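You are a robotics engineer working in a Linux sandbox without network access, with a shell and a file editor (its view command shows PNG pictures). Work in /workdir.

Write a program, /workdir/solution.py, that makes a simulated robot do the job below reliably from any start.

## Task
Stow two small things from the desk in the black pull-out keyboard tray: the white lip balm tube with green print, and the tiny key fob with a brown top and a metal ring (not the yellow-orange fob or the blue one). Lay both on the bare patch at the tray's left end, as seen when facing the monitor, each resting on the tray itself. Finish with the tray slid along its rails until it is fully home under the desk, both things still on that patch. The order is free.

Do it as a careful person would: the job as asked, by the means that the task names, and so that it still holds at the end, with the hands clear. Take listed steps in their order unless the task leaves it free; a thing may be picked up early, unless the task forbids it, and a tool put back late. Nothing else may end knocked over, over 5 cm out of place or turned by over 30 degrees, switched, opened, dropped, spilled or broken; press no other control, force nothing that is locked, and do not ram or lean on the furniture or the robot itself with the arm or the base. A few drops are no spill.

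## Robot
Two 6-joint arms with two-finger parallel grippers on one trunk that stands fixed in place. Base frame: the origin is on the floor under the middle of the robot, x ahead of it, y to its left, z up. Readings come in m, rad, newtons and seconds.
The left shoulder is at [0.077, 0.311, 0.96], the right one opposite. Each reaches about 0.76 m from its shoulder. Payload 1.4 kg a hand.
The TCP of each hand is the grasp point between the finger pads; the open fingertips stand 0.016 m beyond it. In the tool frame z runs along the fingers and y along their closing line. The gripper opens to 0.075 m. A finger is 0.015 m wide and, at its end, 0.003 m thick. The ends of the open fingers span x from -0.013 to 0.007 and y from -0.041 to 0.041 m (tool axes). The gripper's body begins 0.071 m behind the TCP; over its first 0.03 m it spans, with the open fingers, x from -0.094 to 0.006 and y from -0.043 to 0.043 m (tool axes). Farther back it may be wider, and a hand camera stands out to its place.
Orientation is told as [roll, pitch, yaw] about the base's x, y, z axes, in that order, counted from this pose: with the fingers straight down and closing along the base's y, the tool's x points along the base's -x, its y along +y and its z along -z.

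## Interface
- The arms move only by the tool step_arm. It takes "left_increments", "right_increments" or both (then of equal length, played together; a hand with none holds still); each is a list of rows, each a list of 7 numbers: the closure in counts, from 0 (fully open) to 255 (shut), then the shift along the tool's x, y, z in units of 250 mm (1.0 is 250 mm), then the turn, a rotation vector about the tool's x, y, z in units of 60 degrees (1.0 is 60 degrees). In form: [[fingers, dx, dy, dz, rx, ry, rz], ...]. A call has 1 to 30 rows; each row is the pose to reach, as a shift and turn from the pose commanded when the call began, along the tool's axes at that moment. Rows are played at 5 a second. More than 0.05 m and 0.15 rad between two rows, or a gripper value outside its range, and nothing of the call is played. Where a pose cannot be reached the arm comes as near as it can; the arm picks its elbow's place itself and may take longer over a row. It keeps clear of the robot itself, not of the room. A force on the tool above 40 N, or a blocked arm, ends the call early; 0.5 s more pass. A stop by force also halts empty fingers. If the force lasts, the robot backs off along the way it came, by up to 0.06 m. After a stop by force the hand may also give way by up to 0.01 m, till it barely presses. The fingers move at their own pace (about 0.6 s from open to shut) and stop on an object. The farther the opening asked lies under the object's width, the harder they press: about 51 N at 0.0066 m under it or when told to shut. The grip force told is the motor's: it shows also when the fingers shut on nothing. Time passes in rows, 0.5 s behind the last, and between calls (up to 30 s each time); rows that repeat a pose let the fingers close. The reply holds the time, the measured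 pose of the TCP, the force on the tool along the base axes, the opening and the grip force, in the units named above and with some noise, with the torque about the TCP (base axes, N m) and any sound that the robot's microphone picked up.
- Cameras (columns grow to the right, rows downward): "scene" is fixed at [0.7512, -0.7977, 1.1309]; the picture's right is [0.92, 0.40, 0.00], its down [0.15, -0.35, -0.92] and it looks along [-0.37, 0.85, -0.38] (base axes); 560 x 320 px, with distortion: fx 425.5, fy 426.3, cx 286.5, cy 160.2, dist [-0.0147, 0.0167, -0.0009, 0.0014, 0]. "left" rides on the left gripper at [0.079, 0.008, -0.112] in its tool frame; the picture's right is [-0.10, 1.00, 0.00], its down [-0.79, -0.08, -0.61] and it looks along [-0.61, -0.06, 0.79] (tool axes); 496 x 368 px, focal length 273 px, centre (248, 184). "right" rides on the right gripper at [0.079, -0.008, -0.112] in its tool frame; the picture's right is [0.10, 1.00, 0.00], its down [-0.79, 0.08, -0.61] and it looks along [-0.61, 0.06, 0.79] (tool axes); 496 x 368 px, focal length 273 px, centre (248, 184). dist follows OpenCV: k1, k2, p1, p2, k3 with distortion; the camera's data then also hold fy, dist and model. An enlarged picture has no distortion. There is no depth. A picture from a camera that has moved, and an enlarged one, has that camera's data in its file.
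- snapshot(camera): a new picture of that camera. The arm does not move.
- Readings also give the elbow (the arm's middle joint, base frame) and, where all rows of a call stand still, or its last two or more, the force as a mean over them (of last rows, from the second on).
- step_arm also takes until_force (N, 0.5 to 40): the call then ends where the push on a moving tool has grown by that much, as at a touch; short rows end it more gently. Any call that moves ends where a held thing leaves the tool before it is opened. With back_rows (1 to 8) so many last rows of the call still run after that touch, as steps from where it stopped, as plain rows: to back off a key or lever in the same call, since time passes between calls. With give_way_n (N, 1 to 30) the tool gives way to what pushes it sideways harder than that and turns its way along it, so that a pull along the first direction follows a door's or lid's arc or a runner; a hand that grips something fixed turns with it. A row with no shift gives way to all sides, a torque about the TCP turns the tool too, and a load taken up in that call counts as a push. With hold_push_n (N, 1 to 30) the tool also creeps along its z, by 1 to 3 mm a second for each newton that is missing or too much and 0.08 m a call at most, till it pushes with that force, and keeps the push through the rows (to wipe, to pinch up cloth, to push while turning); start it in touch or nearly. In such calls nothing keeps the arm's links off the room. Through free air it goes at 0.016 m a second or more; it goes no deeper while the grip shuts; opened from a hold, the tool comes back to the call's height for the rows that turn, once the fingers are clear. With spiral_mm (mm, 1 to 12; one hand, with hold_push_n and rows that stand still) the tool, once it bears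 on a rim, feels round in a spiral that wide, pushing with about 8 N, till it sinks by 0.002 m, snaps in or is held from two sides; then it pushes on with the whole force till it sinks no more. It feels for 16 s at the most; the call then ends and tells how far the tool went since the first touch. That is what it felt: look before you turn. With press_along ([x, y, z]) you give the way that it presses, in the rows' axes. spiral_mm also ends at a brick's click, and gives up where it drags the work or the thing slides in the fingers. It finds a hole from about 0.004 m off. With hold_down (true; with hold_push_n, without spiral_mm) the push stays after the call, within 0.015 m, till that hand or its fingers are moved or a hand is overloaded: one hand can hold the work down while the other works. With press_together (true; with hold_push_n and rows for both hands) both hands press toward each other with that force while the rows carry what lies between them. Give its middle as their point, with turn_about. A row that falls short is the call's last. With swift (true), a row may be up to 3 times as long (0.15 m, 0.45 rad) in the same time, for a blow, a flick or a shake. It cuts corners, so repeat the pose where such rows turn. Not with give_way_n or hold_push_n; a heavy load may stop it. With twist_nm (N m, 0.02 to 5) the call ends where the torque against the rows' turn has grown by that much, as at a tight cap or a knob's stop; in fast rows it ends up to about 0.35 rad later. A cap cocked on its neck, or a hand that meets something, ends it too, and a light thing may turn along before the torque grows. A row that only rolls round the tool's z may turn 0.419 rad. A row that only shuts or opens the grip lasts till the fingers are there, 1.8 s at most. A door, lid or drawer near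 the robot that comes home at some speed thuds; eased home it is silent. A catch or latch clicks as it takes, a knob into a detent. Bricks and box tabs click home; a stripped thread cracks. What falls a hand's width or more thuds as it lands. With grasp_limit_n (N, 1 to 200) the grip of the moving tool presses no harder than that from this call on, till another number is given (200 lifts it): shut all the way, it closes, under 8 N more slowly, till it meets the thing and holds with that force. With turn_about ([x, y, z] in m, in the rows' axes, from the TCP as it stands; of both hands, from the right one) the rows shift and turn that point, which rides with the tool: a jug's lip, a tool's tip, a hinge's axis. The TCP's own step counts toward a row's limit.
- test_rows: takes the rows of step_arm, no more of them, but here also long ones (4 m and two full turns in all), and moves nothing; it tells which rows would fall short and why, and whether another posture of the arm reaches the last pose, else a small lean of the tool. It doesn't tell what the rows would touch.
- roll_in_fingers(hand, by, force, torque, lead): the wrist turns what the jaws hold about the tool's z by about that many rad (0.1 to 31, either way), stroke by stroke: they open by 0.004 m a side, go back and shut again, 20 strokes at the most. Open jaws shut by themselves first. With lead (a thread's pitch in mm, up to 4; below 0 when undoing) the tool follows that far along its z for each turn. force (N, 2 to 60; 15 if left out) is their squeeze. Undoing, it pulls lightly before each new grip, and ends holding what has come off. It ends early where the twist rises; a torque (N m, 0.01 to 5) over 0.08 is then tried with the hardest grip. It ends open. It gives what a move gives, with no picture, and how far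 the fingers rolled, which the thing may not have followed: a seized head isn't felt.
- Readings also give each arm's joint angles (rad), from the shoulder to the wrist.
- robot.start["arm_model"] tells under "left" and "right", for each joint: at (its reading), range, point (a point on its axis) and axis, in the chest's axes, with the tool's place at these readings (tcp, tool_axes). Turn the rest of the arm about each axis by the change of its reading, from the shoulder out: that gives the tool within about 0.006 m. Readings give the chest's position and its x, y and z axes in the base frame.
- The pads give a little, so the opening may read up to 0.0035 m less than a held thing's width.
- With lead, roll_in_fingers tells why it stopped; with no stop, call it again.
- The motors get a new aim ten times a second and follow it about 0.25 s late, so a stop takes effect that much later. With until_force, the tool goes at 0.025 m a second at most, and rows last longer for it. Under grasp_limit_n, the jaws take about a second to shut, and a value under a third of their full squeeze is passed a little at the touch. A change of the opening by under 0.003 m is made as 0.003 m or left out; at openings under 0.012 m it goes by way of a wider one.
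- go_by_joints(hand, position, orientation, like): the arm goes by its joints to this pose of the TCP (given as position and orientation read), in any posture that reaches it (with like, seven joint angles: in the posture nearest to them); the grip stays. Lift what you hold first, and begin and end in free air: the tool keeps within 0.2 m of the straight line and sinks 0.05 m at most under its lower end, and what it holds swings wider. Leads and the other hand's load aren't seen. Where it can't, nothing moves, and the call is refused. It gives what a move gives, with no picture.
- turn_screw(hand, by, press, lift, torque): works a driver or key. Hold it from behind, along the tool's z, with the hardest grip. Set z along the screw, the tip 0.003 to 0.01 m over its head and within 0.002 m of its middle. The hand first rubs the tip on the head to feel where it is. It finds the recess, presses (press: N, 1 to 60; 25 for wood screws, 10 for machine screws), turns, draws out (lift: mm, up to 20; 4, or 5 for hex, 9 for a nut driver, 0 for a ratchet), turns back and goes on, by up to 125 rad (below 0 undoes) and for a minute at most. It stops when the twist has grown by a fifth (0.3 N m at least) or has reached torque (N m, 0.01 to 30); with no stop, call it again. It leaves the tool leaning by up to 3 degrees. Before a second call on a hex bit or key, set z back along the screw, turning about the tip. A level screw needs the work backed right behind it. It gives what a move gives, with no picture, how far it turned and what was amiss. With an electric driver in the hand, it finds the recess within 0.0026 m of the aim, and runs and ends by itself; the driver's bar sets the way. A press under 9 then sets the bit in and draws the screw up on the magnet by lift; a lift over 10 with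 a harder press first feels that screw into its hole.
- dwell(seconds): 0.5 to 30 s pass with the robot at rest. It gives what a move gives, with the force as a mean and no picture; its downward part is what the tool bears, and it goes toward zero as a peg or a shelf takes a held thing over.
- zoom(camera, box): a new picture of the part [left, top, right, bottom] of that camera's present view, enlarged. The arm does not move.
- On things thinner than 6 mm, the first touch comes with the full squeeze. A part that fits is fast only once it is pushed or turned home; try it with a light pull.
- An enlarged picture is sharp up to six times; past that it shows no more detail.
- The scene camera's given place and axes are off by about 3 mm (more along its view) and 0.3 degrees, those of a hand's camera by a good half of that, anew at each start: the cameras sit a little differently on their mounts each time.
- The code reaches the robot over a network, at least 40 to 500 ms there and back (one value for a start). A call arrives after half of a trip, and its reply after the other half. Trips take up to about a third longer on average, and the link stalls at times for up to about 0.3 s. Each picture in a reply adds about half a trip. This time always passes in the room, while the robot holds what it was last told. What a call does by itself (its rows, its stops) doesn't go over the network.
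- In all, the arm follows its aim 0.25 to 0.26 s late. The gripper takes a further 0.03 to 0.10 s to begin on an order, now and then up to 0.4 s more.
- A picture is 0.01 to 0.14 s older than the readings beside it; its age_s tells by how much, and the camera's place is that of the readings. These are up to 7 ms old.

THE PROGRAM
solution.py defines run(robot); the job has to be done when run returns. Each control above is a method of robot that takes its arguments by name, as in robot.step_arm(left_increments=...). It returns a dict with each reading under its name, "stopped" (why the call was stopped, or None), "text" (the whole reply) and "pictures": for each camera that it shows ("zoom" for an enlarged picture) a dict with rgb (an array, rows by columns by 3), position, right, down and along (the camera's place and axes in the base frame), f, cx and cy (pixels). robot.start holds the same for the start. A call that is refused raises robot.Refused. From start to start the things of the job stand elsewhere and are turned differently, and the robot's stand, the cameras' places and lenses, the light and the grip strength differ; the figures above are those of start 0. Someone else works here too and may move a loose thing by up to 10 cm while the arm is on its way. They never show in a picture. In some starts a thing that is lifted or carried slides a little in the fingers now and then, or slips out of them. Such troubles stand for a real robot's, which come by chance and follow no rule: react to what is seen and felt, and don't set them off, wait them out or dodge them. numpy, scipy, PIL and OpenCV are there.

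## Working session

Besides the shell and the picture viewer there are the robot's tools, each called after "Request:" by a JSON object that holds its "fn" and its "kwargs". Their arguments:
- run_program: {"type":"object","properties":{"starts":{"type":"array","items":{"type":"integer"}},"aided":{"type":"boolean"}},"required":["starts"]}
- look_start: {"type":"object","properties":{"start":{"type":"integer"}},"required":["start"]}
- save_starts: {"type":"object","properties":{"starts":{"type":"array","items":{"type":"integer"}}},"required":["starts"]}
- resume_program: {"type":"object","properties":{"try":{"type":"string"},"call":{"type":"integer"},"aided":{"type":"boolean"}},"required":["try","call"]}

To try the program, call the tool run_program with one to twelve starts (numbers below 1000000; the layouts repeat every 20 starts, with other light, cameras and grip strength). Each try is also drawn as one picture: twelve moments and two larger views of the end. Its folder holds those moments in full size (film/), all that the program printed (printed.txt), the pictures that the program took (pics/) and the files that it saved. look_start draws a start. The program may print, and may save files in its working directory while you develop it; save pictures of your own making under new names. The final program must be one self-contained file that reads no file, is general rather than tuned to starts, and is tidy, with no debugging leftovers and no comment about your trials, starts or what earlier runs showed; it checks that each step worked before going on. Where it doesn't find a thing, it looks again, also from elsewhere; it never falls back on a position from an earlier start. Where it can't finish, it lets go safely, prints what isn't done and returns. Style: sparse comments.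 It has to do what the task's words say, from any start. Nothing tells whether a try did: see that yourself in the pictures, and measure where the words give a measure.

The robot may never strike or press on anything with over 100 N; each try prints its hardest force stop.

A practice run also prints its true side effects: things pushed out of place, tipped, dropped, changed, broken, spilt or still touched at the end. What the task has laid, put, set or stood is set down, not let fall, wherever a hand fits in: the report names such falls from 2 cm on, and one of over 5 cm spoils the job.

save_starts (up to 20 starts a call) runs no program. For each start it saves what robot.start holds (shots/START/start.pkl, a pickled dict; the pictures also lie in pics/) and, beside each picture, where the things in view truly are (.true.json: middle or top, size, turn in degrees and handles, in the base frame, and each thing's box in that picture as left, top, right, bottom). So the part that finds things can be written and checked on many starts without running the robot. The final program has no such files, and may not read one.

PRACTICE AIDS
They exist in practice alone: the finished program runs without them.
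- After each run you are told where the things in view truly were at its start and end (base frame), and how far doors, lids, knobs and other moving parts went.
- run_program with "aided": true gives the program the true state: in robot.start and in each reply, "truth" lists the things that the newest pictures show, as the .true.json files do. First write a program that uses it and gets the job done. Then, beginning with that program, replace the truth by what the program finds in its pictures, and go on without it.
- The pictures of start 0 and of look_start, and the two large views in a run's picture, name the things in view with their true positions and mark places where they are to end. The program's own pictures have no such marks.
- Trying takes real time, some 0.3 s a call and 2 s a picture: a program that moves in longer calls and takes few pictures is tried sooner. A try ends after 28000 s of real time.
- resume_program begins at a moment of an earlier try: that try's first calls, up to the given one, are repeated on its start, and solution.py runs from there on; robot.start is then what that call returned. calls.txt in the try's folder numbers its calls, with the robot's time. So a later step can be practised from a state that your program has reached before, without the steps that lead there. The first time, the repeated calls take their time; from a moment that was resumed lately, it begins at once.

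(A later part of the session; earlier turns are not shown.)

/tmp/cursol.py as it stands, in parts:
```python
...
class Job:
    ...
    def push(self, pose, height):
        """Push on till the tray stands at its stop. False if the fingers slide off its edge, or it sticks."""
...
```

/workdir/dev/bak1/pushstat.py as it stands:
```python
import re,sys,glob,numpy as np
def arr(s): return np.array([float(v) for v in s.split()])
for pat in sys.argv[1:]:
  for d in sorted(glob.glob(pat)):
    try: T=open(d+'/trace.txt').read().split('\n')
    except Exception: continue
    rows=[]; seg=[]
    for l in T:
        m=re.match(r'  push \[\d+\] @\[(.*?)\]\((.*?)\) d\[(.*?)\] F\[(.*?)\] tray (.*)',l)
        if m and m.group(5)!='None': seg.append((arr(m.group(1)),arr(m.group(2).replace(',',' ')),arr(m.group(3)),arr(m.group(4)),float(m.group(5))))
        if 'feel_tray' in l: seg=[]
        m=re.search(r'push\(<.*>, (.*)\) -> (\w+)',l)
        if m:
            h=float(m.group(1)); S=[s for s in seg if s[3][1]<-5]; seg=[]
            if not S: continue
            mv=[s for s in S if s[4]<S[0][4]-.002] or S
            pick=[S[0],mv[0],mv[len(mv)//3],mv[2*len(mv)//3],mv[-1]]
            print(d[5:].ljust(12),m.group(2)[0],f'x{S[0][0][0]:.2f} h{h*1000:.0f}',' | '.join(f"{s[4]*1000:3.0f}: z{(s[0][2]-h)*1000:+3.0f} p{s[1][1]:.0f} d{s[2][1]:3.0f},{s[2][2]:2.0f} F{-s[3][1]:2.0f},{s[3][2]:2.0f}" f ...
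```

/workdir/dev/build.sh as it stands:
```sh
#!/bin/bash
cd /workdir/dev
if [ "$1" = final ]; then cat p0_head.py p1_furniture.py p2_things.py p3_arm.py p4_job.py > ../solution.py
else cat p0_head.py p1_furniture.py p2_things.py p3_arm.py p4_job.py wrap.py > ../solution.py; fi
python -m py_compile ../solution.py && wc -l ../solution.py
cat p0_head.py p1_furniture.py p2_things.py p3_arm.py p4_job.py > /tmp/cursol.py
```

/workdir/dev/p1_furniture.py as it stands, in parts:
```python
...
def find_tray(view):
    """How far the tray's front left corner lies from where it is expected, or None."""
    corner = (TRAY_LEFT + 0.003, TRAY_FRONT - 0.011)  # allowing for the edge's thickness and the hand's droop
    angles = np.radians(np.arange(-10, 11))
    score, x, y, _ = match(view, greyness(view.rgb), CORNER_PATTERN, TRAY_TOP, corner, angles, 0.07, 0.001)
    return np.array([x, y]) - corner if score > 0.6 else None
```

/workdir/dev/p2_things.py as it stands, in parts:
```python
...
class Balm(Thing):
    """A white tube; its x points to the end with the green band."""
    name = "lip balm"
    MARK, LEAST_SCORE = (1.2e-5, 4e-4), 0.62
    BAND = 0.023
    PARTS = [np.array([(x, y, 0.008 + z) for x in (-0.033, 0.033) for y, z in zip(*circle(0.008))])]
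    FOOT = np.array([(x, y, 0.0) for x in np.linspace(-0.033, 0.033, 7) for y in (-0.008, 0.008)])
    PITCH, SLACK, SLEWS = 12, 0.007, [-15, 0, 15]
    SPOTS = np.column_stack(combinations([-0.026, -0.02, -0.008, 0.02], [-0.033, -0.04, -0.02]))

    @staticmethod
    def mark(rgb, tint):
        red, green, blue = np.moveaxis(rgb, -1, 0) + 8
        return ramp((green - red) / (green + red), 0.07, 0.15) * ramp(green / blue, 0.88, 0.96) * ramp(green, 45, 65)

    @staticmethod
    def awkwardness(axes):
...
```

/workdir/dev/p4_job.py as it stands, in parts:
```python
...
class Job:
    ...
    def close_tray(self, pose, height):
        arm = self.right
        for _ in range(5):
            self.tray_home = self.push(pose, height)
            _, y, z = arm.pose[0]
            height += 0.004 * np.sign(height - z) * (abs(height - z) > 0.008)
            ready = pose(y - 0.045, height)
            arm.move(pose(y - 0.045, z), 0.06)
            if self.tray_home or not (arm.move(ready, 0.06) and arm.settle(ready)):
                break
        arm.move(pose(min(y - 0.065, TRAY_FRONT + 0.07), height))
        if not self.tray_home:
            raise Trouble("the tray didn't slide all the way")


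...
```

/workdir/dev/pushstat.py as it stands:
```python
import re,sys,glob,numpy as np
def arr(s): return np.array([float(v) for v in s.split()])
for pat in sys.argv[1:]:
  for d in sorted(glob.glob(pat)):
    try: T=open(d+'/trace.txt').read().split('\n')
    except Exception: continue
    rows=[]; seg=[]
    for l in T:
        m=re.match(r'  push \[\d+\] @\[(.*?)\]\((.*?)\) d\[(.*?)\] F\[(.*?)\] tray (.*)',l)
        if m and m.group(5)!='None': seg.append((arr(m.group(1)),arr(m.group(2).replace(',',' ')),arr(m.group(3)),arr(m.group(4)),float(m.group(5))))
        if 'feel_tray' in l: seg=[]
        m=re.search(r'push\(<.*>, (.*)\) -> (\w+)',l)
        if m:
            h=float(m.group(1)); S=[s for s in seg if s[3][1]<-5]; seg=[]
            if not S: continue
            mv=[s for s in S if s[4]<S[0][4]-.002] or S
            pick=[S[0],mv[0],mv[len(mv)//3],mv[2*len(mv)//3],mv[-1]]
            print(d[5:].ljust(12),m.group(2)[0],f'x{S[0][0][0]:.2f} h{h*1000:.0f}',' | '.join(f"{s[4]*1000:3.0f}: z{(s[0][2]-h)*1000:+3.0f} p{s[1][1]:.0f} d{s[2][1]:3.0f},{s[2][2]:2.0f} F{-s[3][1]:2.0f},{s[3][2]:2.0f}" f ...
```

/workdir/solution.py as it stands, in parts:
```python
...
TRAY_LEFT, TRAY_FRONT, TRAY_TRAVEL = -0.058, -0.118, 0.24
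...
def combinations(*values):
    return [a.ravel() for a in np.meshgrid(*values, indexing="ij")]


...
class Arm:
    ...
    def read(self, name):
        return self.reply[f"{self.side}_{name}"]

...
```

```bash
cd /workdir; cp dev/final_v1.py solution.py; tac runs/023_start511/trace.txt | sed '/feel_tray/q' | tac | cut -c1-170
```

```text
[155 t210.5] feel_tray() -> 0.5714202796345358
  push [156] @[ 0.0403 -0.1516  0.614 ](90,48,-0) d[-0. -1. -3.] F[-0.  1. -1.] tray 0.2399
  push [157] @[ 0.0407 -0.1528  0.573 ](90,48,-0) d[-1. -0. -2.] F[0. 1. 4.] tray 0.2399
[157 t214.3] settle([ 0.04   -0.153   0.5714](90,48,-0)) -> True @[ 0.0407 -0.1528  0.573 ](90,48,-0) d[-1. -0. -2.] F[0. 1. 4.] w0.0
   aside lip balm S(-0.0138 -0.0394 91 lv0.5680 sc0.89 L0)
   aside key fob S(0.0186 0.0370 141 lv0.5680 sc0.96 L0)
[158 t214.3] undisturbed() -> True |fob [0.0058 0.0622 0.573 ] yaw 141 tilt 3 |balm [-0.0318 -0.0299  0.576 ] yaw 86 tilt 90
[159 t217.2] travel([-0.27  0.02  0.88](30,15,-0)) -> True @[-0.2678  0.0184  0.8802](29,15,0) d[-2.  2. -0.] F[0. 1. 1.] w0.0322
  push [160] @[ 0.0427 -0.1444  0.5738](90,49,0) d[-3. -3. -4.] F[ 0. -1.  2.] tray 0.2399
  push [161] @[ 0.041  -0.1435  0.5733](90,49,0) d[-1.  2. -4.] F[-0. -6.  7.] tray 0.2399
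  push [162] @[ 0.0409 -0.143   0.5736](90,48,0) d[-1.  8. -2.] F[-0. -9.  8.] tray 0.2399
  push [163] @[ 0.0406 -0.1425  0.5737](90,47,-0) d[-1. 14. -1.] F[ -1. -10.  10.] tray 0.2399
  push [164] @[ 0.0405 -0.142   0.5738](89,46,-0) d[-1. 19.  3.] F[ -0. -12.  11.] tray 0.2398
  push [165] @[ 0.0404 -0.1418  0.5744](89,45,-0) d[-0. 25.  6.] F[  0. -10.  10.] tray 0.2398
  push [166] @[ 0.0404 -0.1413  0.5744](88,44,-1) d[-0. 30.  9.] F[  1. -13.  12.] tray 0.2398
  push [167] @[ 0.0404 -0.1405  0.5742](88,42,-1) d[-0. 36. 11.] F[  1. -16.  16.] tray 0.2397
  push [168] @[ 0.0403 -0.1403  0.5741](88,42,-1) d[-0. 41. 13.] F[  0. -20.  22.] tray 0.2397
  push [169] @[ 0.0404 -0.1398  0.5742](87,41,-1) d[-0. 47. 14.] F[  2. -19.  21.] tray 0.2396
  push [170] @[ 0.0402 -0.1392  0.574 ](87,39,-1) d[-0. 52. 16.] F[ -0. -21.  25.] tray 0.2393
  push [171] @[ 0.0403 -0.1375  0.5741](87,38,-1) d[-0. 57. 18.] F[  1. -21.  25.] tray 0.238
  push [172] @[ 0.0403 -0.1334  0.5741](87,38,-2) d[-0. 58. 19.] F[  0. -22.  25.] tray 0.2342
  push [173] @[ 0.0404 -0.1283  0.5739](87,37,-2) d[-0. 59. 19.] F[  1. -22.  26.] tray 0.229
  push [174] @[ 0.0402 -0.1232  0.5738](86,37,-2) d[-0. 60. 20.] F[ -1. -24.  28.] tray 0.2241
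   !! 175 ['stopped in row 4 (right hand): the force on the tool passed its limit at 40 N (the readings are from after the stop); the commanded pose is now the measured o
  push [175] @[ 0.04   -0.1227  0.5719](86,36,-2) d[0. 0. 0.] F[ 2.  1. -1.] tray 0.215
[175 t246.6] push(<function Job.plan_push.<locals>.<lambda> at 0x7f35c44904a0>, 0.5714202796345358) -> False
  push [176] @[ 0.0428 -0.1609  0.5752](91,49,1) d[-3. -7. -3.] F[0. 2. 2.] tray 0.215
  push [177] @[ 0.0425 -0.1606  0.5745](91,49,1) d[-3. -7. -3.] F[0. 1. 3.] tray 0.215
  push [178] @[ 0.0399 -0.1669  0.5718](90,49,0) d[-2. -8. -3.] F[0. 1. 3.] tray 0.215
[178 t250.1] settle([ 0.04   -0.1677  0.5714](90,48,-0)) -> True @[ 0.0399 -0.1669  0.5718](90,49,0) d[-2. -8. -3.] F[0. 1. 3.] w0.0
  push [179] @[ 0.0392 -0.163   0.5731](91,49,1) d[-2. -6. -2.] F[1. 0. 1.] tray 0.215
  push [180] @[ 0.039  -0.157   0.5736](91,50,1) d[-2. -6. -4.] F[ 1. -1.  2.] tray 0.215
  push [181] @[ 0.0392 -0.151   0.5723](91,50,1) d[-2. -6. -3.] F[ 1. -1.  2.] tray 0.215
  push [182] @[ 0.0371 -0.1494  0.5698](91,49,0) d[ 0. -1.  1.] F[-0. -2. -1.] tray 0.215
  push [183] @[ 0.0369 -0.1443  0.5711](91,49,0) d[ 1. -0.  2.] F[-1. -1. -2.] tray 0.215
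  push [184] @[ 0.0368 -0.1391  0.5707](91,49,0) d[1. 0. 1.] F[-1. -0. -2.] tray 0.215
  push [185] @[ 0.0357 -0.1334  0.5708](91,49,0) d[2. 1. 2.] F[-1. -3. -3.] tray 0.215
  push [186] @[ 0.0372 -0.1264  0.5709](91,49,0) d[ 0. -0.  2.] F[ 0. -1. -2.] tray 0.215
  push [187] @[ 0.0361 -0.1197  0.5707](91,49,0) d[ 1. -1.  1.] F[ 0. -2. -1.] tray 0.215
  push [188] @[ 0.0356 -0.1181  0.5649](89,48,-1) d[ 2. 17.  7.] F[ 0. -7.  9.] tray 0.215
  push [189] @[ 0.0351 -0.1174  0.5595](88,46,-1) d[ 2. 23. 11.] F[ 1. -7.  4.] tray 0.215
  push [190] @[ 0.0349 -0.117   0.5593](89,45,-1) d[ 3. 28. 20.] F[ 1. -6. -2.] tray 0.215
  push [191] @[ 0.0346 -0.1164  0.5596](88,44,-1) d[ 3. 34. 23.] F[ 1. -5. -1.] tray 0.2149
  push [192] @[ 0.0346 -0.1161  0.559 ](88,43,-1) d[ 3. 39. 24.] F[ 1. -8.  2.] tray 0.2149
  push [193] @[ 0.0342 -0.1157  0.5576](88,41,-1) d[ 3. 45. 28.] F[ 1. -9.  2.] tray 0.2149
  push [194] @[ 0.034  -0.115   0.5575](88,41,-1) d[ 4. 50. 31.] F[  1. -10.   2.] tray 0.2149
  push [195] @[ 0.0338 -0.1149  0.5575](87,39,-1) d[ 4. 56. 33.] F[  1. -12.   5.] tray 0.2148
  push [196] @[ 0.0338 -0.1149  0.5575](87,38,-2) d[ 4. 62. 34.] F[  0. -15.   8.] tray 0.2148
  push [197] @[ 0.0336 -0.1149  0.5573](86,37,-2) d[ 4. 68. 36.] F[  0. -17.  12.] tray 0.2147
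  push [198] @[ 0.0336 -0.1149  0.5573](86,36,-2) d[ 4. 74. 38.] F[ -0. -20.  15.] tray 0.2147
  push [199] @[ 0.0337 -0.114   0.5573](86,35,-2) d[ 4. 79. 40.] F[  0. -19.  15.] tray 0.2138
  push [200] @[ 0.0336 -0.1126  0.5572](86,34,-2) d[ 4. 84. 41.] F[ -0. -24.  22.] tray 0.2122
  push [201] @[ 0.0336 -0.1096  0.5577](86,33,-2) d[ 4. 87. 42.] F[ -2. -24.  19.] tray 0.2095
  push [202] @[ 0.0337 -0.0895  0.5569](85,35,-3) d[ 4. 87. 43.] F[  0. -21.  20.] tray 0.1893
  push [203] @[ 0.0339 -0.0588  0.5575](85,40,-3) d[ 4. 76. 44.] F[  0. -22.  20.] tray 0.1594
  push [204] @[ 0.0344 -0.0243  0.5565](85,47,-4) d[ 3. 62. 41.] F[ -1. -23.  21.] tray 0.1255
  push [205] @[0.0348 0.0084 0.5561](85,55,-4) d[ 3. 49. 38.] F[ -0. -21.  18.] tray 0.0923
  push [206] @[0.0364 0.0311 0.5488](85,60,-5) d[ 1. 46. 42.] F[ -1. -25.  19.] tray 0.0714
[206 t302.2] push(<function Job.plan_push.<locals>.<lambda> at 0x7f35c44904a0>, 0.5714202796345358) -> False
  push [207] @[ 0.0377 -0.0101  0.5515](90,65,-0) d[ 2. -4. -3.] F[ 0.  1. -3.] tray 0.0713
  push [208] @[ 0.0374 -0.0126  0.5736](90,64,-0) d[ 3. -1.  2.] F[ 1.  3. -6.] tray 0.0713
  push [209] @[ 0.0408 -0.0131  0.577 ](90,64,-0) d[ 2. -2.  0.] F[-0.  2. -6.] tray 0.0713
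[209 t307.5] settle([ 0.04   -0.0139  0.5754](90,64,-0)) -> True @[ 0.0408 -0.0131  0.577 ](90,64,-0) d[ 2. -2.  0.] F[-0.  2. -6.] w0.0
  push [210] @[ 0.0426 -0.0027  0.5816](91,66,1) d[-0. -7. -8.] F[-1. -1.  3.] tray 0.0713
  push [211] @[0.0447 0.0162 0.5774](92,70,2) d[-2. -5. -8.] F[-0. -1.  4.] tray 0.0713
  push [212] @[0.0444 0.0257 0.5799](92,72,1) d[-2.  5. -6.] F[ -2. -18.  17.] tray 0.0713
  push [213] @[0.0443 0.0404 0.5805](91,74,-0) d[-2. 10. -6.] F[ -1. -21.  17.] tray 0.0567
  push [214] @[0.0446 0.0574 0.5814](90,75,-1) d[-2. 13.  0.] F[ -0. -21.  15.] tray 0.0397
  push [215] @[0.0448 0.0786 0.5814](90,78,-1) d[-2. 12.  1.] F[ -1. -21.  15.] tray 0.0182
  push [216] @[0.0453 0.0846 0.5814](90,79,-1) d[-3. 12.  1.] F[ -0. -21.  14.] tray 0.0117
  push [217] @[0.0447 0.0873 0.5818](90,80,-1) d[-2. 12.  0.] F[ -1. -22.  14.] tray 0.009
  push [218] @[0.045  0.0908 0.5817](90,80,-1) d[-2. 12.  0.] F[ -1. -23.  14.] tray 0.0052
  push [219] @[0.045  0.0936 0.5813](90,81,-1) d[-2. 12.  0.] F[ -2. -23.  16.] tray 0.0023
   !! 220 ['heard: thud']
  push [220] @[0.0449 0.096  0.5816](90,82,-1) d[-2. 13.  0.] F[ -2. -26.  16.] tray -0.0
   !! 221 ['stopped in row 5 (right hand): the force on the tool passed its limit at 40 N (the readings are from after the stop); the commanded pose is now the measured o
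  push [221] @[0.0437 0.0946 0.5827](92,83,1) d[0. 0. 0.] F[ 1.  0. -1.] tray 0.0
[221 t328.8] push(<function Job.plan_push.<locals>.<lambda> at 0x7f35c44904a0>, 0.5754202796345358) -> True
  push [222] @[0.0392 0.0467 0.5752](87,72,-2) d[1. 3. 7.] F[ 1.  3. -5.] tray 0.0
  push [223] @[ 0.0373 -0.0494  0.5734](88,57,-1) d[3. 1. 2.] F[-0.  2. -4.] tray 0.0
Done: the key fob and the lip balm lie on the patch, and the tray is home.
```

```bash
cd /workdir; python3 dev/pushstat.py 'runs/023_*' 'runs/018_*' 'runs/017_*' | cut -c1-200
```

```text
023_start511 F x0.04 h571 240: z +2 p49 d  2,-4 F 6, 7 | 234: z +3 p38 d 58,19 F22,25 | 229: z +2 p37 d 59,19 F22,26 | 224: z +2 p37 d 60,20 F24,28 | 224: z +2 p37 d 60,20 F24,28
023_start511 F x0.04 h571 215: z -7 p48 d 17, 7 F 7, 9 | 212: z-14 p34 d 84,41 F24,22 | 189: z-15 p35 d 87,43 F21,20 | 126: z-15 p47 d 62,41 F23,21 |  71: z-23 p60 d 46,42 F25,19
023_start511 T x0.04 h575  71: z +4 p72 d  5,-6 F18,17 |  57: z +5 p74 d 10,-6 F21,17 |  18: z +6 p78 d 12, 1 F21,15 |   5: z +6 p80 d 12, 0 F23,14 |  -0: z +6 p82 d 13, 0 F26,16
023_start513 T x0.12 h565 240: z +1 p64 d  9, 2 F 9, 4 | 235: z +1 p63 d 22, 6 F15, 8 | 142: z -0 p68 d 26,12 F17,13 |  14: z -2 p82 d 21,12 F18,10 |  -0: z -1 p84 d 26,14 F27,14
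023_start514 T x0.08 h566 240: z +1 p64 d  6,-1 F 6, 4 | 237: z +2 p62 d 31,11 F20,10 | 138: z +1 p70 d 29,12 F20,15 |  20: z +2 p84 d 23, 8 F22,12 |  -0: z +2 p85 d 23, 7 F26,15
023_start515 F x0.08 h568 240: z -5 p54 d 14, 4 F 8, 7 | 237: z-14 p40 d 84,51 F21, 7 | 225: z-14 p39 d 89,54 F19,10 | 148: z-15 p50 d 71,54 F21,15 |  68: z-20 p66 d 52,53 F23,16
023_start515 T x0.08 h572  68: z +4 p78 d 10,-5 F15,13 |  58: z +4 p80 d 20, 1 F22,18 |  17: z +4 p83 d 22, 7 F21,13 |   5: z +4 p84 d 22, 7 F22,13 |  -0: z +4 p85 d 26, 8 F28,18
023_start516 F x0.04 h563 240: z -6 p54 d 15, 5 F 8, 8 | 234: z-15 p40 d 89,55 F22,11 | 224: z-15 p40 d 91,56 F23,14 | 170: z-16 p46 d 77,55 F21,17 | 113: z-17 p56 d 59,53 F22,15
023_start516 T x0.04 h567 112: z +2 p70 d  4,-2 F 9, 5 | 105: z +2 p73 d 16,-1 F22,17 |  36: z +2 p78 d 19, 7 F22,16 |  12: z +2 p82 d 17, 4 F22,16 |  -0: z +2 p83 d 17, 3 F28,19
018_start1   F x0.02 h567 240: z -9 p49 d 17, 8 F 7, 7 | 234: z-14 p37 d 80,48 F18, 9 | 202: z-14 p38 d 80,50 F17,14 | 115: z-15 p54 d 51,47 F16,14 |  66: z-19 p64 d 41,46 F19,14
018_start1   T x0.03 h571  65: z +4 p75 d  7,-5 F16,18 |  47: z +4 p77 d  9,-3 F16,12 |  15: z +5 p81 d  8,-1 F19,12 |   4: z +5 p83 d  7,-2 F19,13 |  -0: z +5 p84 d 12,-2 F27,17
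018_start12  T x0.20 h574 240: z +1 p56 d 10, 2 F 8, 4 | 233: z +2 p51 d 35,11 F18,15 | 121: z -5 p65 d 31,16 F19,13 |  14: z -5 p80 d 29,24 F20,11 |  -0: z -5 p82 d 34,25 F26,16
017_start4   T x0.14 h558 240: z +1 p56 d  7, 0 F 7, 6 | 237: z +1 p55 d 21, 6 F14, 8 | 138: z +1 p67 d 22,10 F14,10 |  17: z +3 p88 d 16, 1 F16,10 |  -0: z +3 p89 d 22, 3 F22,11
017_start5   T x0.05 h555 240: z -0 p63 d 12, 5 F 8, 2 | 236: z -0 p63 d 19, 6 F12, 5 | 143: z -2 p68 d 24,14 F14,12 |  17: z -5 p81 d 21,17 F13, 5 |  -0: z -6 p82 d 24,19 F24,16
```

```bash
cd /workdir; tac runs/023_start516/trace.txt | sed '/feel_tray/q' | tac | cut -c1-150 | tail -28; echo; tail -14 runs/023_start514/trace.txt | cut -c1-150; tail -12 runs/023_start515/trace.txt | cut -c1-150
```

```text
  push [172] @[ 0.0406 -0.0357  0.5492](90,65,0) d[-1. -4. -4.] F[-0.  1.  0.] tray 0.1121
  push [173] @[ 0.0377 -0.0423  0.5619](89,65,-1) d[2. 3. 5.] F[-0. -0. -4.] tray 0.1121
  push [174] @[ 0.0395 -0.0388  0.5678](90,65,0) d[3. 2. 3.] F[-1.  1. -1.] tray 0.1121
[174 t290.5] settle([ 0.04   -0.0395  0.5665](90,65,-0)) -> True @[ 0.0395 -0.0388  0.5678](90,65,0) d[3. 2. 3.] F[-1.  1. -1.] w0.0
  push [175] @[ 0.0445 -0.0275  0.5723](92,66,2) d[-2. -3. -6.] F[-1. -1.  2.] tray 0.1121
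  push [176] @[ 0.0449 -0.0083  0.5662](91,69,1) d[-3. -2. -6.] F[ 1. -1.  3.] tray 0.1121
  push [177] @[0.0436 0.0053 0.5687](90,70,0) d[-1.  4. -2.] F[-2. -9.  5.] tray 0.1121
  push [178] @[0.0436 0.0131 0.5681](88,73,-2) d[-1. 16. -1.] F[ -3. -22.  17.] tray 0.1048
  push [179] @[0.0433 0.014  0.5684](88,73,-2) d[-1. 21.  5.] F[ -1. -20.  11.] tray 0.1042
  push [180] @[0.0435 0.0181 0.5688](88,72,-2) d[-1. 23.  8.] F[ -2. -21.  12.] tray 0.1005
  push [181] @[0.0437 0.0389 0.5687](86,72,-5) d[-1. 22.  8.] F[ -2. -22.  15.] tray 0.0795
  push [182] @[0.0437 0.0609 0.5687](85,75,-6) d[-1. 20.  8.] F[ -5. -25.  20.] tray 0.0571
  push [183] @[0.0437 0.0822 0.5687](85,78,-6) d[-1. 19.  7.] F[ -3. -22.  16.] tray 0.0357
  push [184] @[0.0438 0.09   0.5687](85,80,-7) d[-2. 17.  6.] F[ -2. -22.  14.] tray 0.0278
  push [185] @[0.0439 0.0959 0.5686](84,81,-7) d[-2. 17.  5.] F[ -2. -22.  15.] tray 0.0218
  push [186] @[0.0437 0.0995 0.5688](85,81,-6) d[-1. 17.  5.] F[ -3. -22.  14.] tray 0.0184
  push [187] @[0.0436 0.1023 0.5687](85,82,-7) d[-1. 17.  4.] F[ -3. -22.  14.] tray 0.0153
  push [188] @[0.0438 0.1053 0.5686](85,82,-6) d[-2. 17.  4.] F[ -3. -22.  16.] tray 0.0123
  push [189] @[0.0437 0.1091 0.5688](85,82,-6) d[-1. 16.  4.] F[ -3. -22.  13.] tray 0.0086
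  push [190] @[0.0434 0.1123 0.5687](85,82,-6) d[-1. 16.  4.] F[ -2. -21.  13.] tray 0.0054
  push [191] @[0.0437 0.1163 0.5686](85,82,-6) d[-1. 15.  4.] F[ -3. -22.  13.] tray 0.0014
  push [192] @[0.0433 0.1178 0.5684](85,83,-6) d[-1. 17.  3.] F[ -4. -28.  19.] tray -0.0
   !! 193 ['stopped in row 4 (right hand): the force on the tool passed its limit at 40 N (the readings are from after the stop); the commanded pose i
  push [193] @[0.043  0.1163 0.5706](86,84,-6) d[0. 0. 0.] F[ 0. -1. -1.] tray 0.0
[193 t329.2] push(<function Job.plan_push.<locals>.<lambda> at 0x7f930bf03c40>, 0.566505049749722) -> True
  push [194] @[0.036  0.0678 0.5587](87,76,-3) d[ 4.  4. 12.] F[ 1.  3. -6.] tray 0.0
  push [195] @[ 0.0356 -0.0498  0.5603](88,62,-1) d[4. 2. 6.] F[-0.  0. -5.] tray 0.0
Done: the key fob and the lip balm lie on the patch, and the tray is home.

  push [143] @[0.0754 0.0919 0.5677](78,82,-15) d[ 4. 24. 10.] F[ -4. -21.  13.] tray 0.0333
  push [144] @[0.0752 0.0987 0.5677](78,83,-16) d[ 4. 23.  9.] F[ -4. -20.  13.] tray 0.0265
  push [145] @[0.0751 0.1049 0.5678](79,84,-15) d[ 4. 23.  8.] F[ -4. -22.  12.] tray 0.0204
  push [146] @[0.0751 0.1075 0.5678](79,84,-15) d[ 4. 23.  8.] F[ -3. -22.  13.] tray 0.0177
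  push [147] @[0.0752 0.1104 0.5678](79,84,-14) d[ 4. 23.  8.] F[ -3. -21.  13.] tray 0.0149
  push [148] @[0.0747 0.1141 0.5677](80,84,-14) d[ 5. 22.  8.] F[ -3. -21.  12.] tray 0.0114
  push [149] @[0.0748 0.1173 0.5677](81,84,-13) d[ 5. 22.  8.] F[ -3. -21.  12.] tray 0.0082
  push [150] @[0.0749 0.1204 0.5678](81,84,-13) d[ 4. 22.  8.] F[ -4. -22.  12.] tray 0.0052
  push [151] @[0.075  0.1247 0.5679](80,84,-14) d[ 4. 21.  8.] F[ -5. -22.  12.] tray 0.0006
  push [152] @[0.0751 0.1258 0.5675](81,85,-13) d[ 4. 23.  7.] F[ -5. -26.  15.] tray -0.0
[152 t259.1] push(<function Job.plan_push.<locals>.<lambda> at 0x7f439f143f60>, 0.5659912334476228) -> True
  push [153] @[0.0765 0.0766 0.56  ](83,81,-7) d[3. 4. 8.] F[-0.  3. -5.] tray 0.0
  push [154] @[ 0.0757 -0.0491  0.5626](88,70,-2) d[4. 1. 3.] F[ 0.  1. -5.] tray 0.0
Done: the key fob and the lip balm lie on the patch, and the tray is home.
  push [159] @[0.0844 0.0978 0.5766](84,83,-8) d[-2. 21.  7.] F[ -4. -20.  13.] tray 0.0134
  push [160] @[0.0843 0.101  0.5765](83,84,-8) d[-1. 21.  7.] F[ -3. -20.  12.] tray 0.0101
  push [161] @[0.0843 0.1033 0.5766](85,84,-7) d[-2. 22.  7.] F[ -2. -21.  13.] tray 0.0078
  push [162] @[0.0844 0.1059 0.5763](85,84,-7) d[-2. 22.  7.] F[ -3. -22.  13.] tray 0.0052
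  push [163] @[0.0842 0.1088 0.5765](84,84,-7) d[-1. 22.  8.] F[ -2. -21.  13.] tray 0.0022
   !! 164 ['heard: thud']
  push [164] @[0.0843 0.1113 0.5765](84,84,-7) d[-1. 23.  8.] F[ -4. -23.  15.] tray -0.0
  push [165] @[0.0841 0.1114 0.5766](84,85,-8) d[-1. 26.  8.] F[ -6. -28.  18.] tray -0.0
[165 t271.5] push(<function Job.plan_push.<locals>.<lambda> at 0x7f473507fec0>, 0.5722559503732253) -> True
  push [166] @[0.0765 0.0612 0.5686](85,79,-5) d[3. 5. 8.] F[ 1.  1. -4.] tray -0.0
  push [167] @[ 0.0768 -0.0516  0.5668](88,65,-1) d[3. 4. 5.] F[-1.  1. -5.] tray -0.0
Done: the key fob and the lip balm lie on the patch, and the tray is home.
```

```bash
cd /workdir; cat dev/placeerr.py; grep -E "find_tray|plan_place|check\(|aside|true origin" runs/023_start513/trace.txt | cut -c1-220; ls runs | wc -l; for d in runs/019_* runs/020_*; do echo -n "$d: "; grep -c "push(.*False" $d/trace.txt; done
```

```text
import re,sys,glob,numpy as np
np.set_printoptions(precision=1,suppress=True)
def arr(s): return np.array([float(v) for v in s.split()])
for d in sorted(glob.glob(sys.argv[1])):
    try: T=open(d+'/trace.txt').read().split('\n'); o=arr(re.search(r'final frame \[(.*?)\]',open(d+'/printed.txt').read()).group(1))
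    except Exception: continue
    plan=None; out=''
    for l in T:
        m=re.search(r'plan_place\((.*?)\) -> \[(.*?)\](\(.*?\))',l)
        if m: plan=m; tr=[]
        if plan and ('touch_down' in l or 'let_go' in l):
            t=re.search(r'\|%s \[(.*?)\]'%('fob' if 'fob' in plan.group(1) else 'balm'),l)
            if t: tr.append((arr(t.group(1))-o-arr(plan.group(2)))[:2]*1000)
            if 'let_go' in l:
                out+=f" | {plan.group(1)[-4:]} {arr(plan.group(2))[:2]*1000}{plan.group(3)} err {' -> '.join(map(str,tr))}"; plan=None
    print(d[5:],o[:2]*1000,out)
find_tray [-0.0066  0.0074] (0.9459846019744873, np.float64(-0.06115289647299255), np.float64(-0.12083888073553488), np.float64(-0.05235987755982989))
[26 t33.6] plan_place(lip balm) -> [-0.0266 -0.035   0.576 ](90,12,4) cpu1.1
[51 t66.9] check(lip balm) -> None |fob [-0.1772  0.2718  0.712 ] yaw -179 tilt 3 |balm [-0.0186 -0.0419  0.576 ] yaw 92 tilt 90
[78 t97.7] plan_place(key fob) -> [ 0.0177 -0.0407  0.576 ](0,28,-0) cpu2.2
[105 t132.2] check(key fob) -> None |fob [ 0.0286 -0.0514  0.581 ] yaw -176 tilt 3 |balm [-0.0186 -0.0419  0.576 ] yaw 92 tilt 90
   aside lip balm S(-0.0463 -0.0222 90 lv0.5680 sc0.80 L0)
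   aside key fob S(-0.0042 -0.0357 178 lv0.5680 sc0.91 L0)
116
runs/019_start100: 0
runs/019_start101: 1
runs/019_start102: 0
runs/019_start103: 0
runs/019_start104: 0
runs/019_start105: 0
runs/019_start106: 1
runs/019_start107: 0
runs/019_start108: 0
runs/019_start109: 0
runs/020_start109: 0
runs/020_start110: 0
runs/020_start111: 1
runs/020_start112: 0
runs/020_start113: 0
runs/020_start114: 0
runs/020_start115: 0
runs/020_start116: 1
runs/020_start117: 0
runs/020_start118: 0
runs/020_start119: 0
```

```bash
cd /workdir; for p in 'runs/01[3-8]_*' 'runs/023_*'; do python3 dev/placeerr.py "$p" | cut -c1-210; done
```

```text
013_start40 [ 2.  12.2]  | balm [-28.5 -38.8](90,12,20) err [-4.  -3.9] -> [-0.5 -3.9] |  fob [ 10.8 -39.3](-10,40,-0) err [-1.  -1.8] -> [ 1.8 -1.8]
013_start41 [4.2 5.1]  | balm [-21.2 -33.5](90,12,8) err [-2.6 -0.5] -> [-4.2 -0.4] |  fob [ 16.6 -42.4](-20,32,-4) err [0.7 0.2] -> [2.8 0.9]
013_start42 [0.8 8.8]  | balm [-26.  -37.3](90,12,-0) err [-4.9 -2.2] -> [-8.3 -2.1] |  fob [  5.2 -41. ](0,20,-0) err [-0.1  2.9] -> [-0.1  2.9]
013_start43 [ 6.8 -2.6]  | balm [-21.  -37.2](90,12,8) err [-1.2  2.8] -> [-1.2  2.8] |  fob [ 28.6 -11. ](0,36,-0) err [-7.4  8. ] -> [-6.7  7.2]
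013_start44 [ 8.  -3.2]  | balm [-26.9 -38.3](90,12,8) err [-4.1  1.5] -> [-4.3  1.3] |  fob [ 10.7 -42.5](-20,28,-4) err [-0.5  2.9] -> [-0.5  4.4]
013_start45 [-13.2  20.2]  | balm [-29.  -38.8](90,12,24) err [3.2 3.6] -> [3.4 3.7] |  fob [ 17.4 -43.2](-30,48,-8) err [-1.1  2.9] -> [1.7 1.5]
013_start46 [9.6 2.5]  | balm [-27.1 -39.7](90,12,8) err [-7.6  2.7] -> [-6.2  2.7] |  fob [ 10.2 -41. ](0,24,-0) err [-12.5   2.7] -> [-11.8   2. ]
013_start47 [ 6.6 -1.1]  | balm [-27.  -38.5](90,12,8) err [-3.2 -0.6] -> [-1.4  0.1] |  fob [ 14.5 -56.9](-30,32,-4) err [-12.1   7.4] -> [-9.2  7.4]
013_start56 [-24.3  33.4]  | balm [-27.8 -37.4](90,12,16) err [12.8 -5.8] -> [ 8. -5.] |  fob [ 10.8 -41.3](-30,28,-12) err [ 8.2 -3.7] -> [16.7 -6.4]
013_start76 [-22.7  29.9]  | balm [-27.9 -35.3](90,12,16) err [11.1 -7.8] -> [ 6.1 -7.1] |  fob [ 20.6 -41. ](100,-0,24) err [10.7 -5.5] -> [12.8 -2. ]
014_start0 [-0.2 10.6]  | balm [-28.7 -39.9](90,12,20) err [-10.7  -7.6] |  fob [  7.1 -41. ](0,40,-0) err [3.7 0.7] -> [5.8 0. ] | balm [-26.  -38.8](90,12,20) err [ -1.  -10.1] | balm [-26.1 -39. ](90,12,20) 
014_start1 [1.2 7.2]  | balm [-27.1 -38.3](90,12,8) err [-139.8  162.6] |  fob [ 15.4 -44. ](-20,32,-4) err [ 3.6 -1. ] -> [ 5. -1.] | balm [-27.7 -39.8](100,12,12) err [-147.8  158.5] | balm [-27.5 -41.7](100,
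014_start2 [0.9 6.7]  | balm [-26.  -37.7](90,12,-0) err [-31.6 105.9] |  fob [  8.5 -41. ](0,20,-0) err [-2.7  4.2] -> [-2.7  5.6]
014_start3 [4.3 1.1]  | balm [-27.  -37.2](90,12,8) err [-142.3  169. ] -> [-143.8  168.8] |  fob [ 11.7 -42.3](-20,32,-0) err [-9.9  2.7] -> [-9.2  2. ] | balm [-29.8 -40. ](100,12,28) err 
014_start4 [ 9.2 -4.4]  | balm [-27.1 -39.6](90,12,8) err [-149.3  171.9] -> [-149.3  171.9] |  fob [ 14.  -43.5](-20,32,-4) err [-11.8   6. ] -> [-11.1   6.7] | balm [-29.9 -40.2](100,12,28) err [-156.   172.5
014_start9 [10.6 -2.3]  | balm [-20.  -33.2](90,12,-0) err [-53.1 138.1] |  fob [ 14.7 -43.8](-20,28,-4) err [-11.    4.9] -> [-9.6  4.9] | balm [-26.  -37.9](90,12,-0) err [-29.6  21.6] | balm [-26.1 -37.6](90
015_start0 [0.1 9.7]  | balm [-28.6 -39.8](90,12,20) err [-1.   0.9] -> [-4.  1.] |  fob [  7.6 -41. ](0,40,-0) err [-0.4  2.9] -> [1.  2.9] | balm [-25.9 -36.2](90,16,20) err [-3.2  3.8] -> [-3.2  3.8]
015_start10 [14.5 -7.6]  | balm [-20.  -33.1](90,12,-0) err [-12.1   4.5] -> [-12.1   4.5] |  fob [  6.1 -41. ](0,20,-0) err [-6.4  4.2] -> [-5.7  3.5] | balm [-26.  -36.9](90,16,-0) err [-11.6  -1.4] -> [-11.6
015_start14 [ 8.3 -2. ]  | balm [-28.5 -38.5](90,12,20) err [-7.8 -3.7] -> [-5.4 -4. ] |  fob [ 16.6 -43.1](-30,40,-8) err [-4.1  3.5] -> [-2.7  0.6] | balm [-26.6 -40.2](90,24,20) err [-6.7  0.3] -> [-6.7  0.3
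015_start5 [-12.2  21.3]  | balm [-28.9 -35.8](90,12,24) err [3.4 0.3] -> [2.6 1. ] |  fob [ 15.7 -43. ](-30,44,-12) err [-149.6  152.1] | balm [-27.  -39.8](90,28,28) err [3.4 5.9] -> [3.9 6.4]
017_start1 [1.2 7.2]  | balm [-27.1 -38.1](90,12,8) err [0.5 0.9] -> [-0.2  0.6] |  fob [ 22.6 -56.4](-20,32,-4) err [-268.3  191.1] |  fob [ 23.2 -28.7](0,32,-0) err [-287.7  192.9] |  fob [ 18.5 -55.1](-20,28
017_start12 [ 0.  10.2]  | balm [-26.  -38.7](90,12,-0) err [-0.5 -2.4] -> [-0.5 -2.4] |  fob [ 11.1 -44.4](-30,12,-12) err [-169.1  283.5]
017_start4 [10.1 -4.7]  | balm [-27.1 -39.4](90,12,8) err [-9.3  0.6] -> [-7.2  1.3] |  fob [ 11.4 -42.2](-20,32,-0) err [-212.2  309.5] |  fob [ 12.2 -42.5](-20,28,-4) err [-283.7  219.3] |  fob [ 13.1 -28.7](
017_start5 [-12.2  21.3]  | balm [-28.7 -34.7](90,12,24) err [4.7 0.8] -> [7.2 0.8] |  fob [ 16.3 -54.7](-30,48,-8) err [-247.2  333.4] |  fob [ 15.2 -42.6](-30,44,-12) err [-166.9  244.9] |  fob [ 22.5 -46. ](
018_start1 [1.2 7.2]  | balm [-27.  -39.4](90,12,8) err [-142.3  169.5] |  fob [ 16.1 -41.4](-10,32,0) err [ 5.  -1.4] -> [ 5.  -1.4] | balm [-27.7 -39.7](100,12,12) err [-138.5  189.9] | balm [-28.2 -38.9](100
018_start12 [ 0.  10.2]  | balm [-26.  -38.2](90,12,-0) err [-1.9 -4.3] -> [-3. -4.] |  fob [ 17.7 -44.5](100,-0,16) err [-228.2  241.2] |  fob [ 16.4 -41.5](0,24,-0) err [-239.1  198.4] |  fob [  7.2 -43. ](0,
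018_start17 [ 7.  -8.3]  | balm [-28.6 -38.3](90,12,20) err [-5.9  3.2] -> [-0.5  3.4] |  fob [ 13.7 -40. ](-10,40,-0) err [-274.8  213.7] |  fob [ 11.3 -40.5](0,40,-0) err [-224.   186.4]
018_start5 [-12.2  21.3]  | balm [-28.9 -38.5](90,12,24) err [2.6 3.7] -> [5.3 3.9] |  fob [ 18.4 -54.4](-30,48,-8) err [-267.5  234.6] |  fob [ 19.1 -30.4](10,48,4) err [-254.4  169. ] |  fob [ 18.6 -30.5](10,
023_start511 [0.9 9.9]  | balm [-25.9 -37.2](90,12,-0) err [-7.4 -3.1] -> [-6.8 -2.6] |  fob [ 12.  -42.7](-30,16,-8) err [ 3.7 -0.6] -> [8.6 0. ]
023_start513 [ 20.1 -13.2]  | balm [-26.6 -35. ](90,12,4) err [-12.8   6.6] -> [-12.1   6.3] |  fob [ 17.7 -40.7](0,28,-0) err [-8.5  1.8] -> [-9.2  2.5]
023_start514 [3.9 1.7]  | balm [-28.6 -39.5](90,12,20) err [-1.6 -7.5] -> [ 0.7 -7.3] |  fob [ 19.1 -53.4](-20,44,-0) err [-2.2  0.6] -> [ 5.  -3.6]
023_start515 [-2.9  4.1]  | balm [-27.5 -38. ](90,12,12) err [-0.9 -0.7] -> [ 0.8 -0.7] |  fob [ 11.4 -41.2](0,28,-0) err [-1.6  7.2] -> [0.5 6.5]
023_start516 [-23.9  26.3]  | balm [-27.8 -36.2](90,12,16) err [11.7 -4.5] -> [ 2.5 -4.2] |  fob [ 12.9 -35.5](110,-0,20) err [10.4 -2. ] -> [9.  2.3]
```

```bash
cd /workdir/dev; mkdir -p bak3; cp p?_*.py bak3/; python3 - <<'E'
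def rep(f,a,b):
    s=open(f).read(); assert s.count(a)==1,(f,a,s.count(a)); open(f,'w').write(s.replace(a,b))
rep('p1_furniture.py','corner = (TRAY_LEFT + 0.003, TRAY_FRONT - 0.011)','corner = (TRAY_LEFT + 0.001, TRAY_FRONT - 0.011)')
rep('p2_things.py','combinations([-0.026, -0.02, -0.008, 0.02]','combinations([-0.024, -0.018, -0.008, 0.02]')
rep('p4_job.py','''        for _ in range(5):
            self.tray_home''','''        for _ in range(8):
            self.tray_home''')
E
./build.sh final; diff final_v1.py ../solution.py
```

```text
1137 ../solution.py
168c168
<     corner = (TRAY_LEFT + 0.003, TRAY_FRONT - 0.011)  # allowing for the edge's thickness and the hand's droop
---
>     corner = (TRAY_LEFT + 0.001, TRAY_FRONT - 0.011)  # allowing for the edge's thickness and the hand's droop
367c367
<     SPOTS = np.column_stack(combinations([-0.026, -0.02, -0.008, 0.02], [-0.033, -0.04, -0.02]))
---
>     SPOTS = np.column_stack(combinations([-0.024, -0.018, -0.008, 0.02], [-0.033, -0.04, -0.02]))
1115c1115
<         for _ in range(5):
---
>         for _ in range(8):
```

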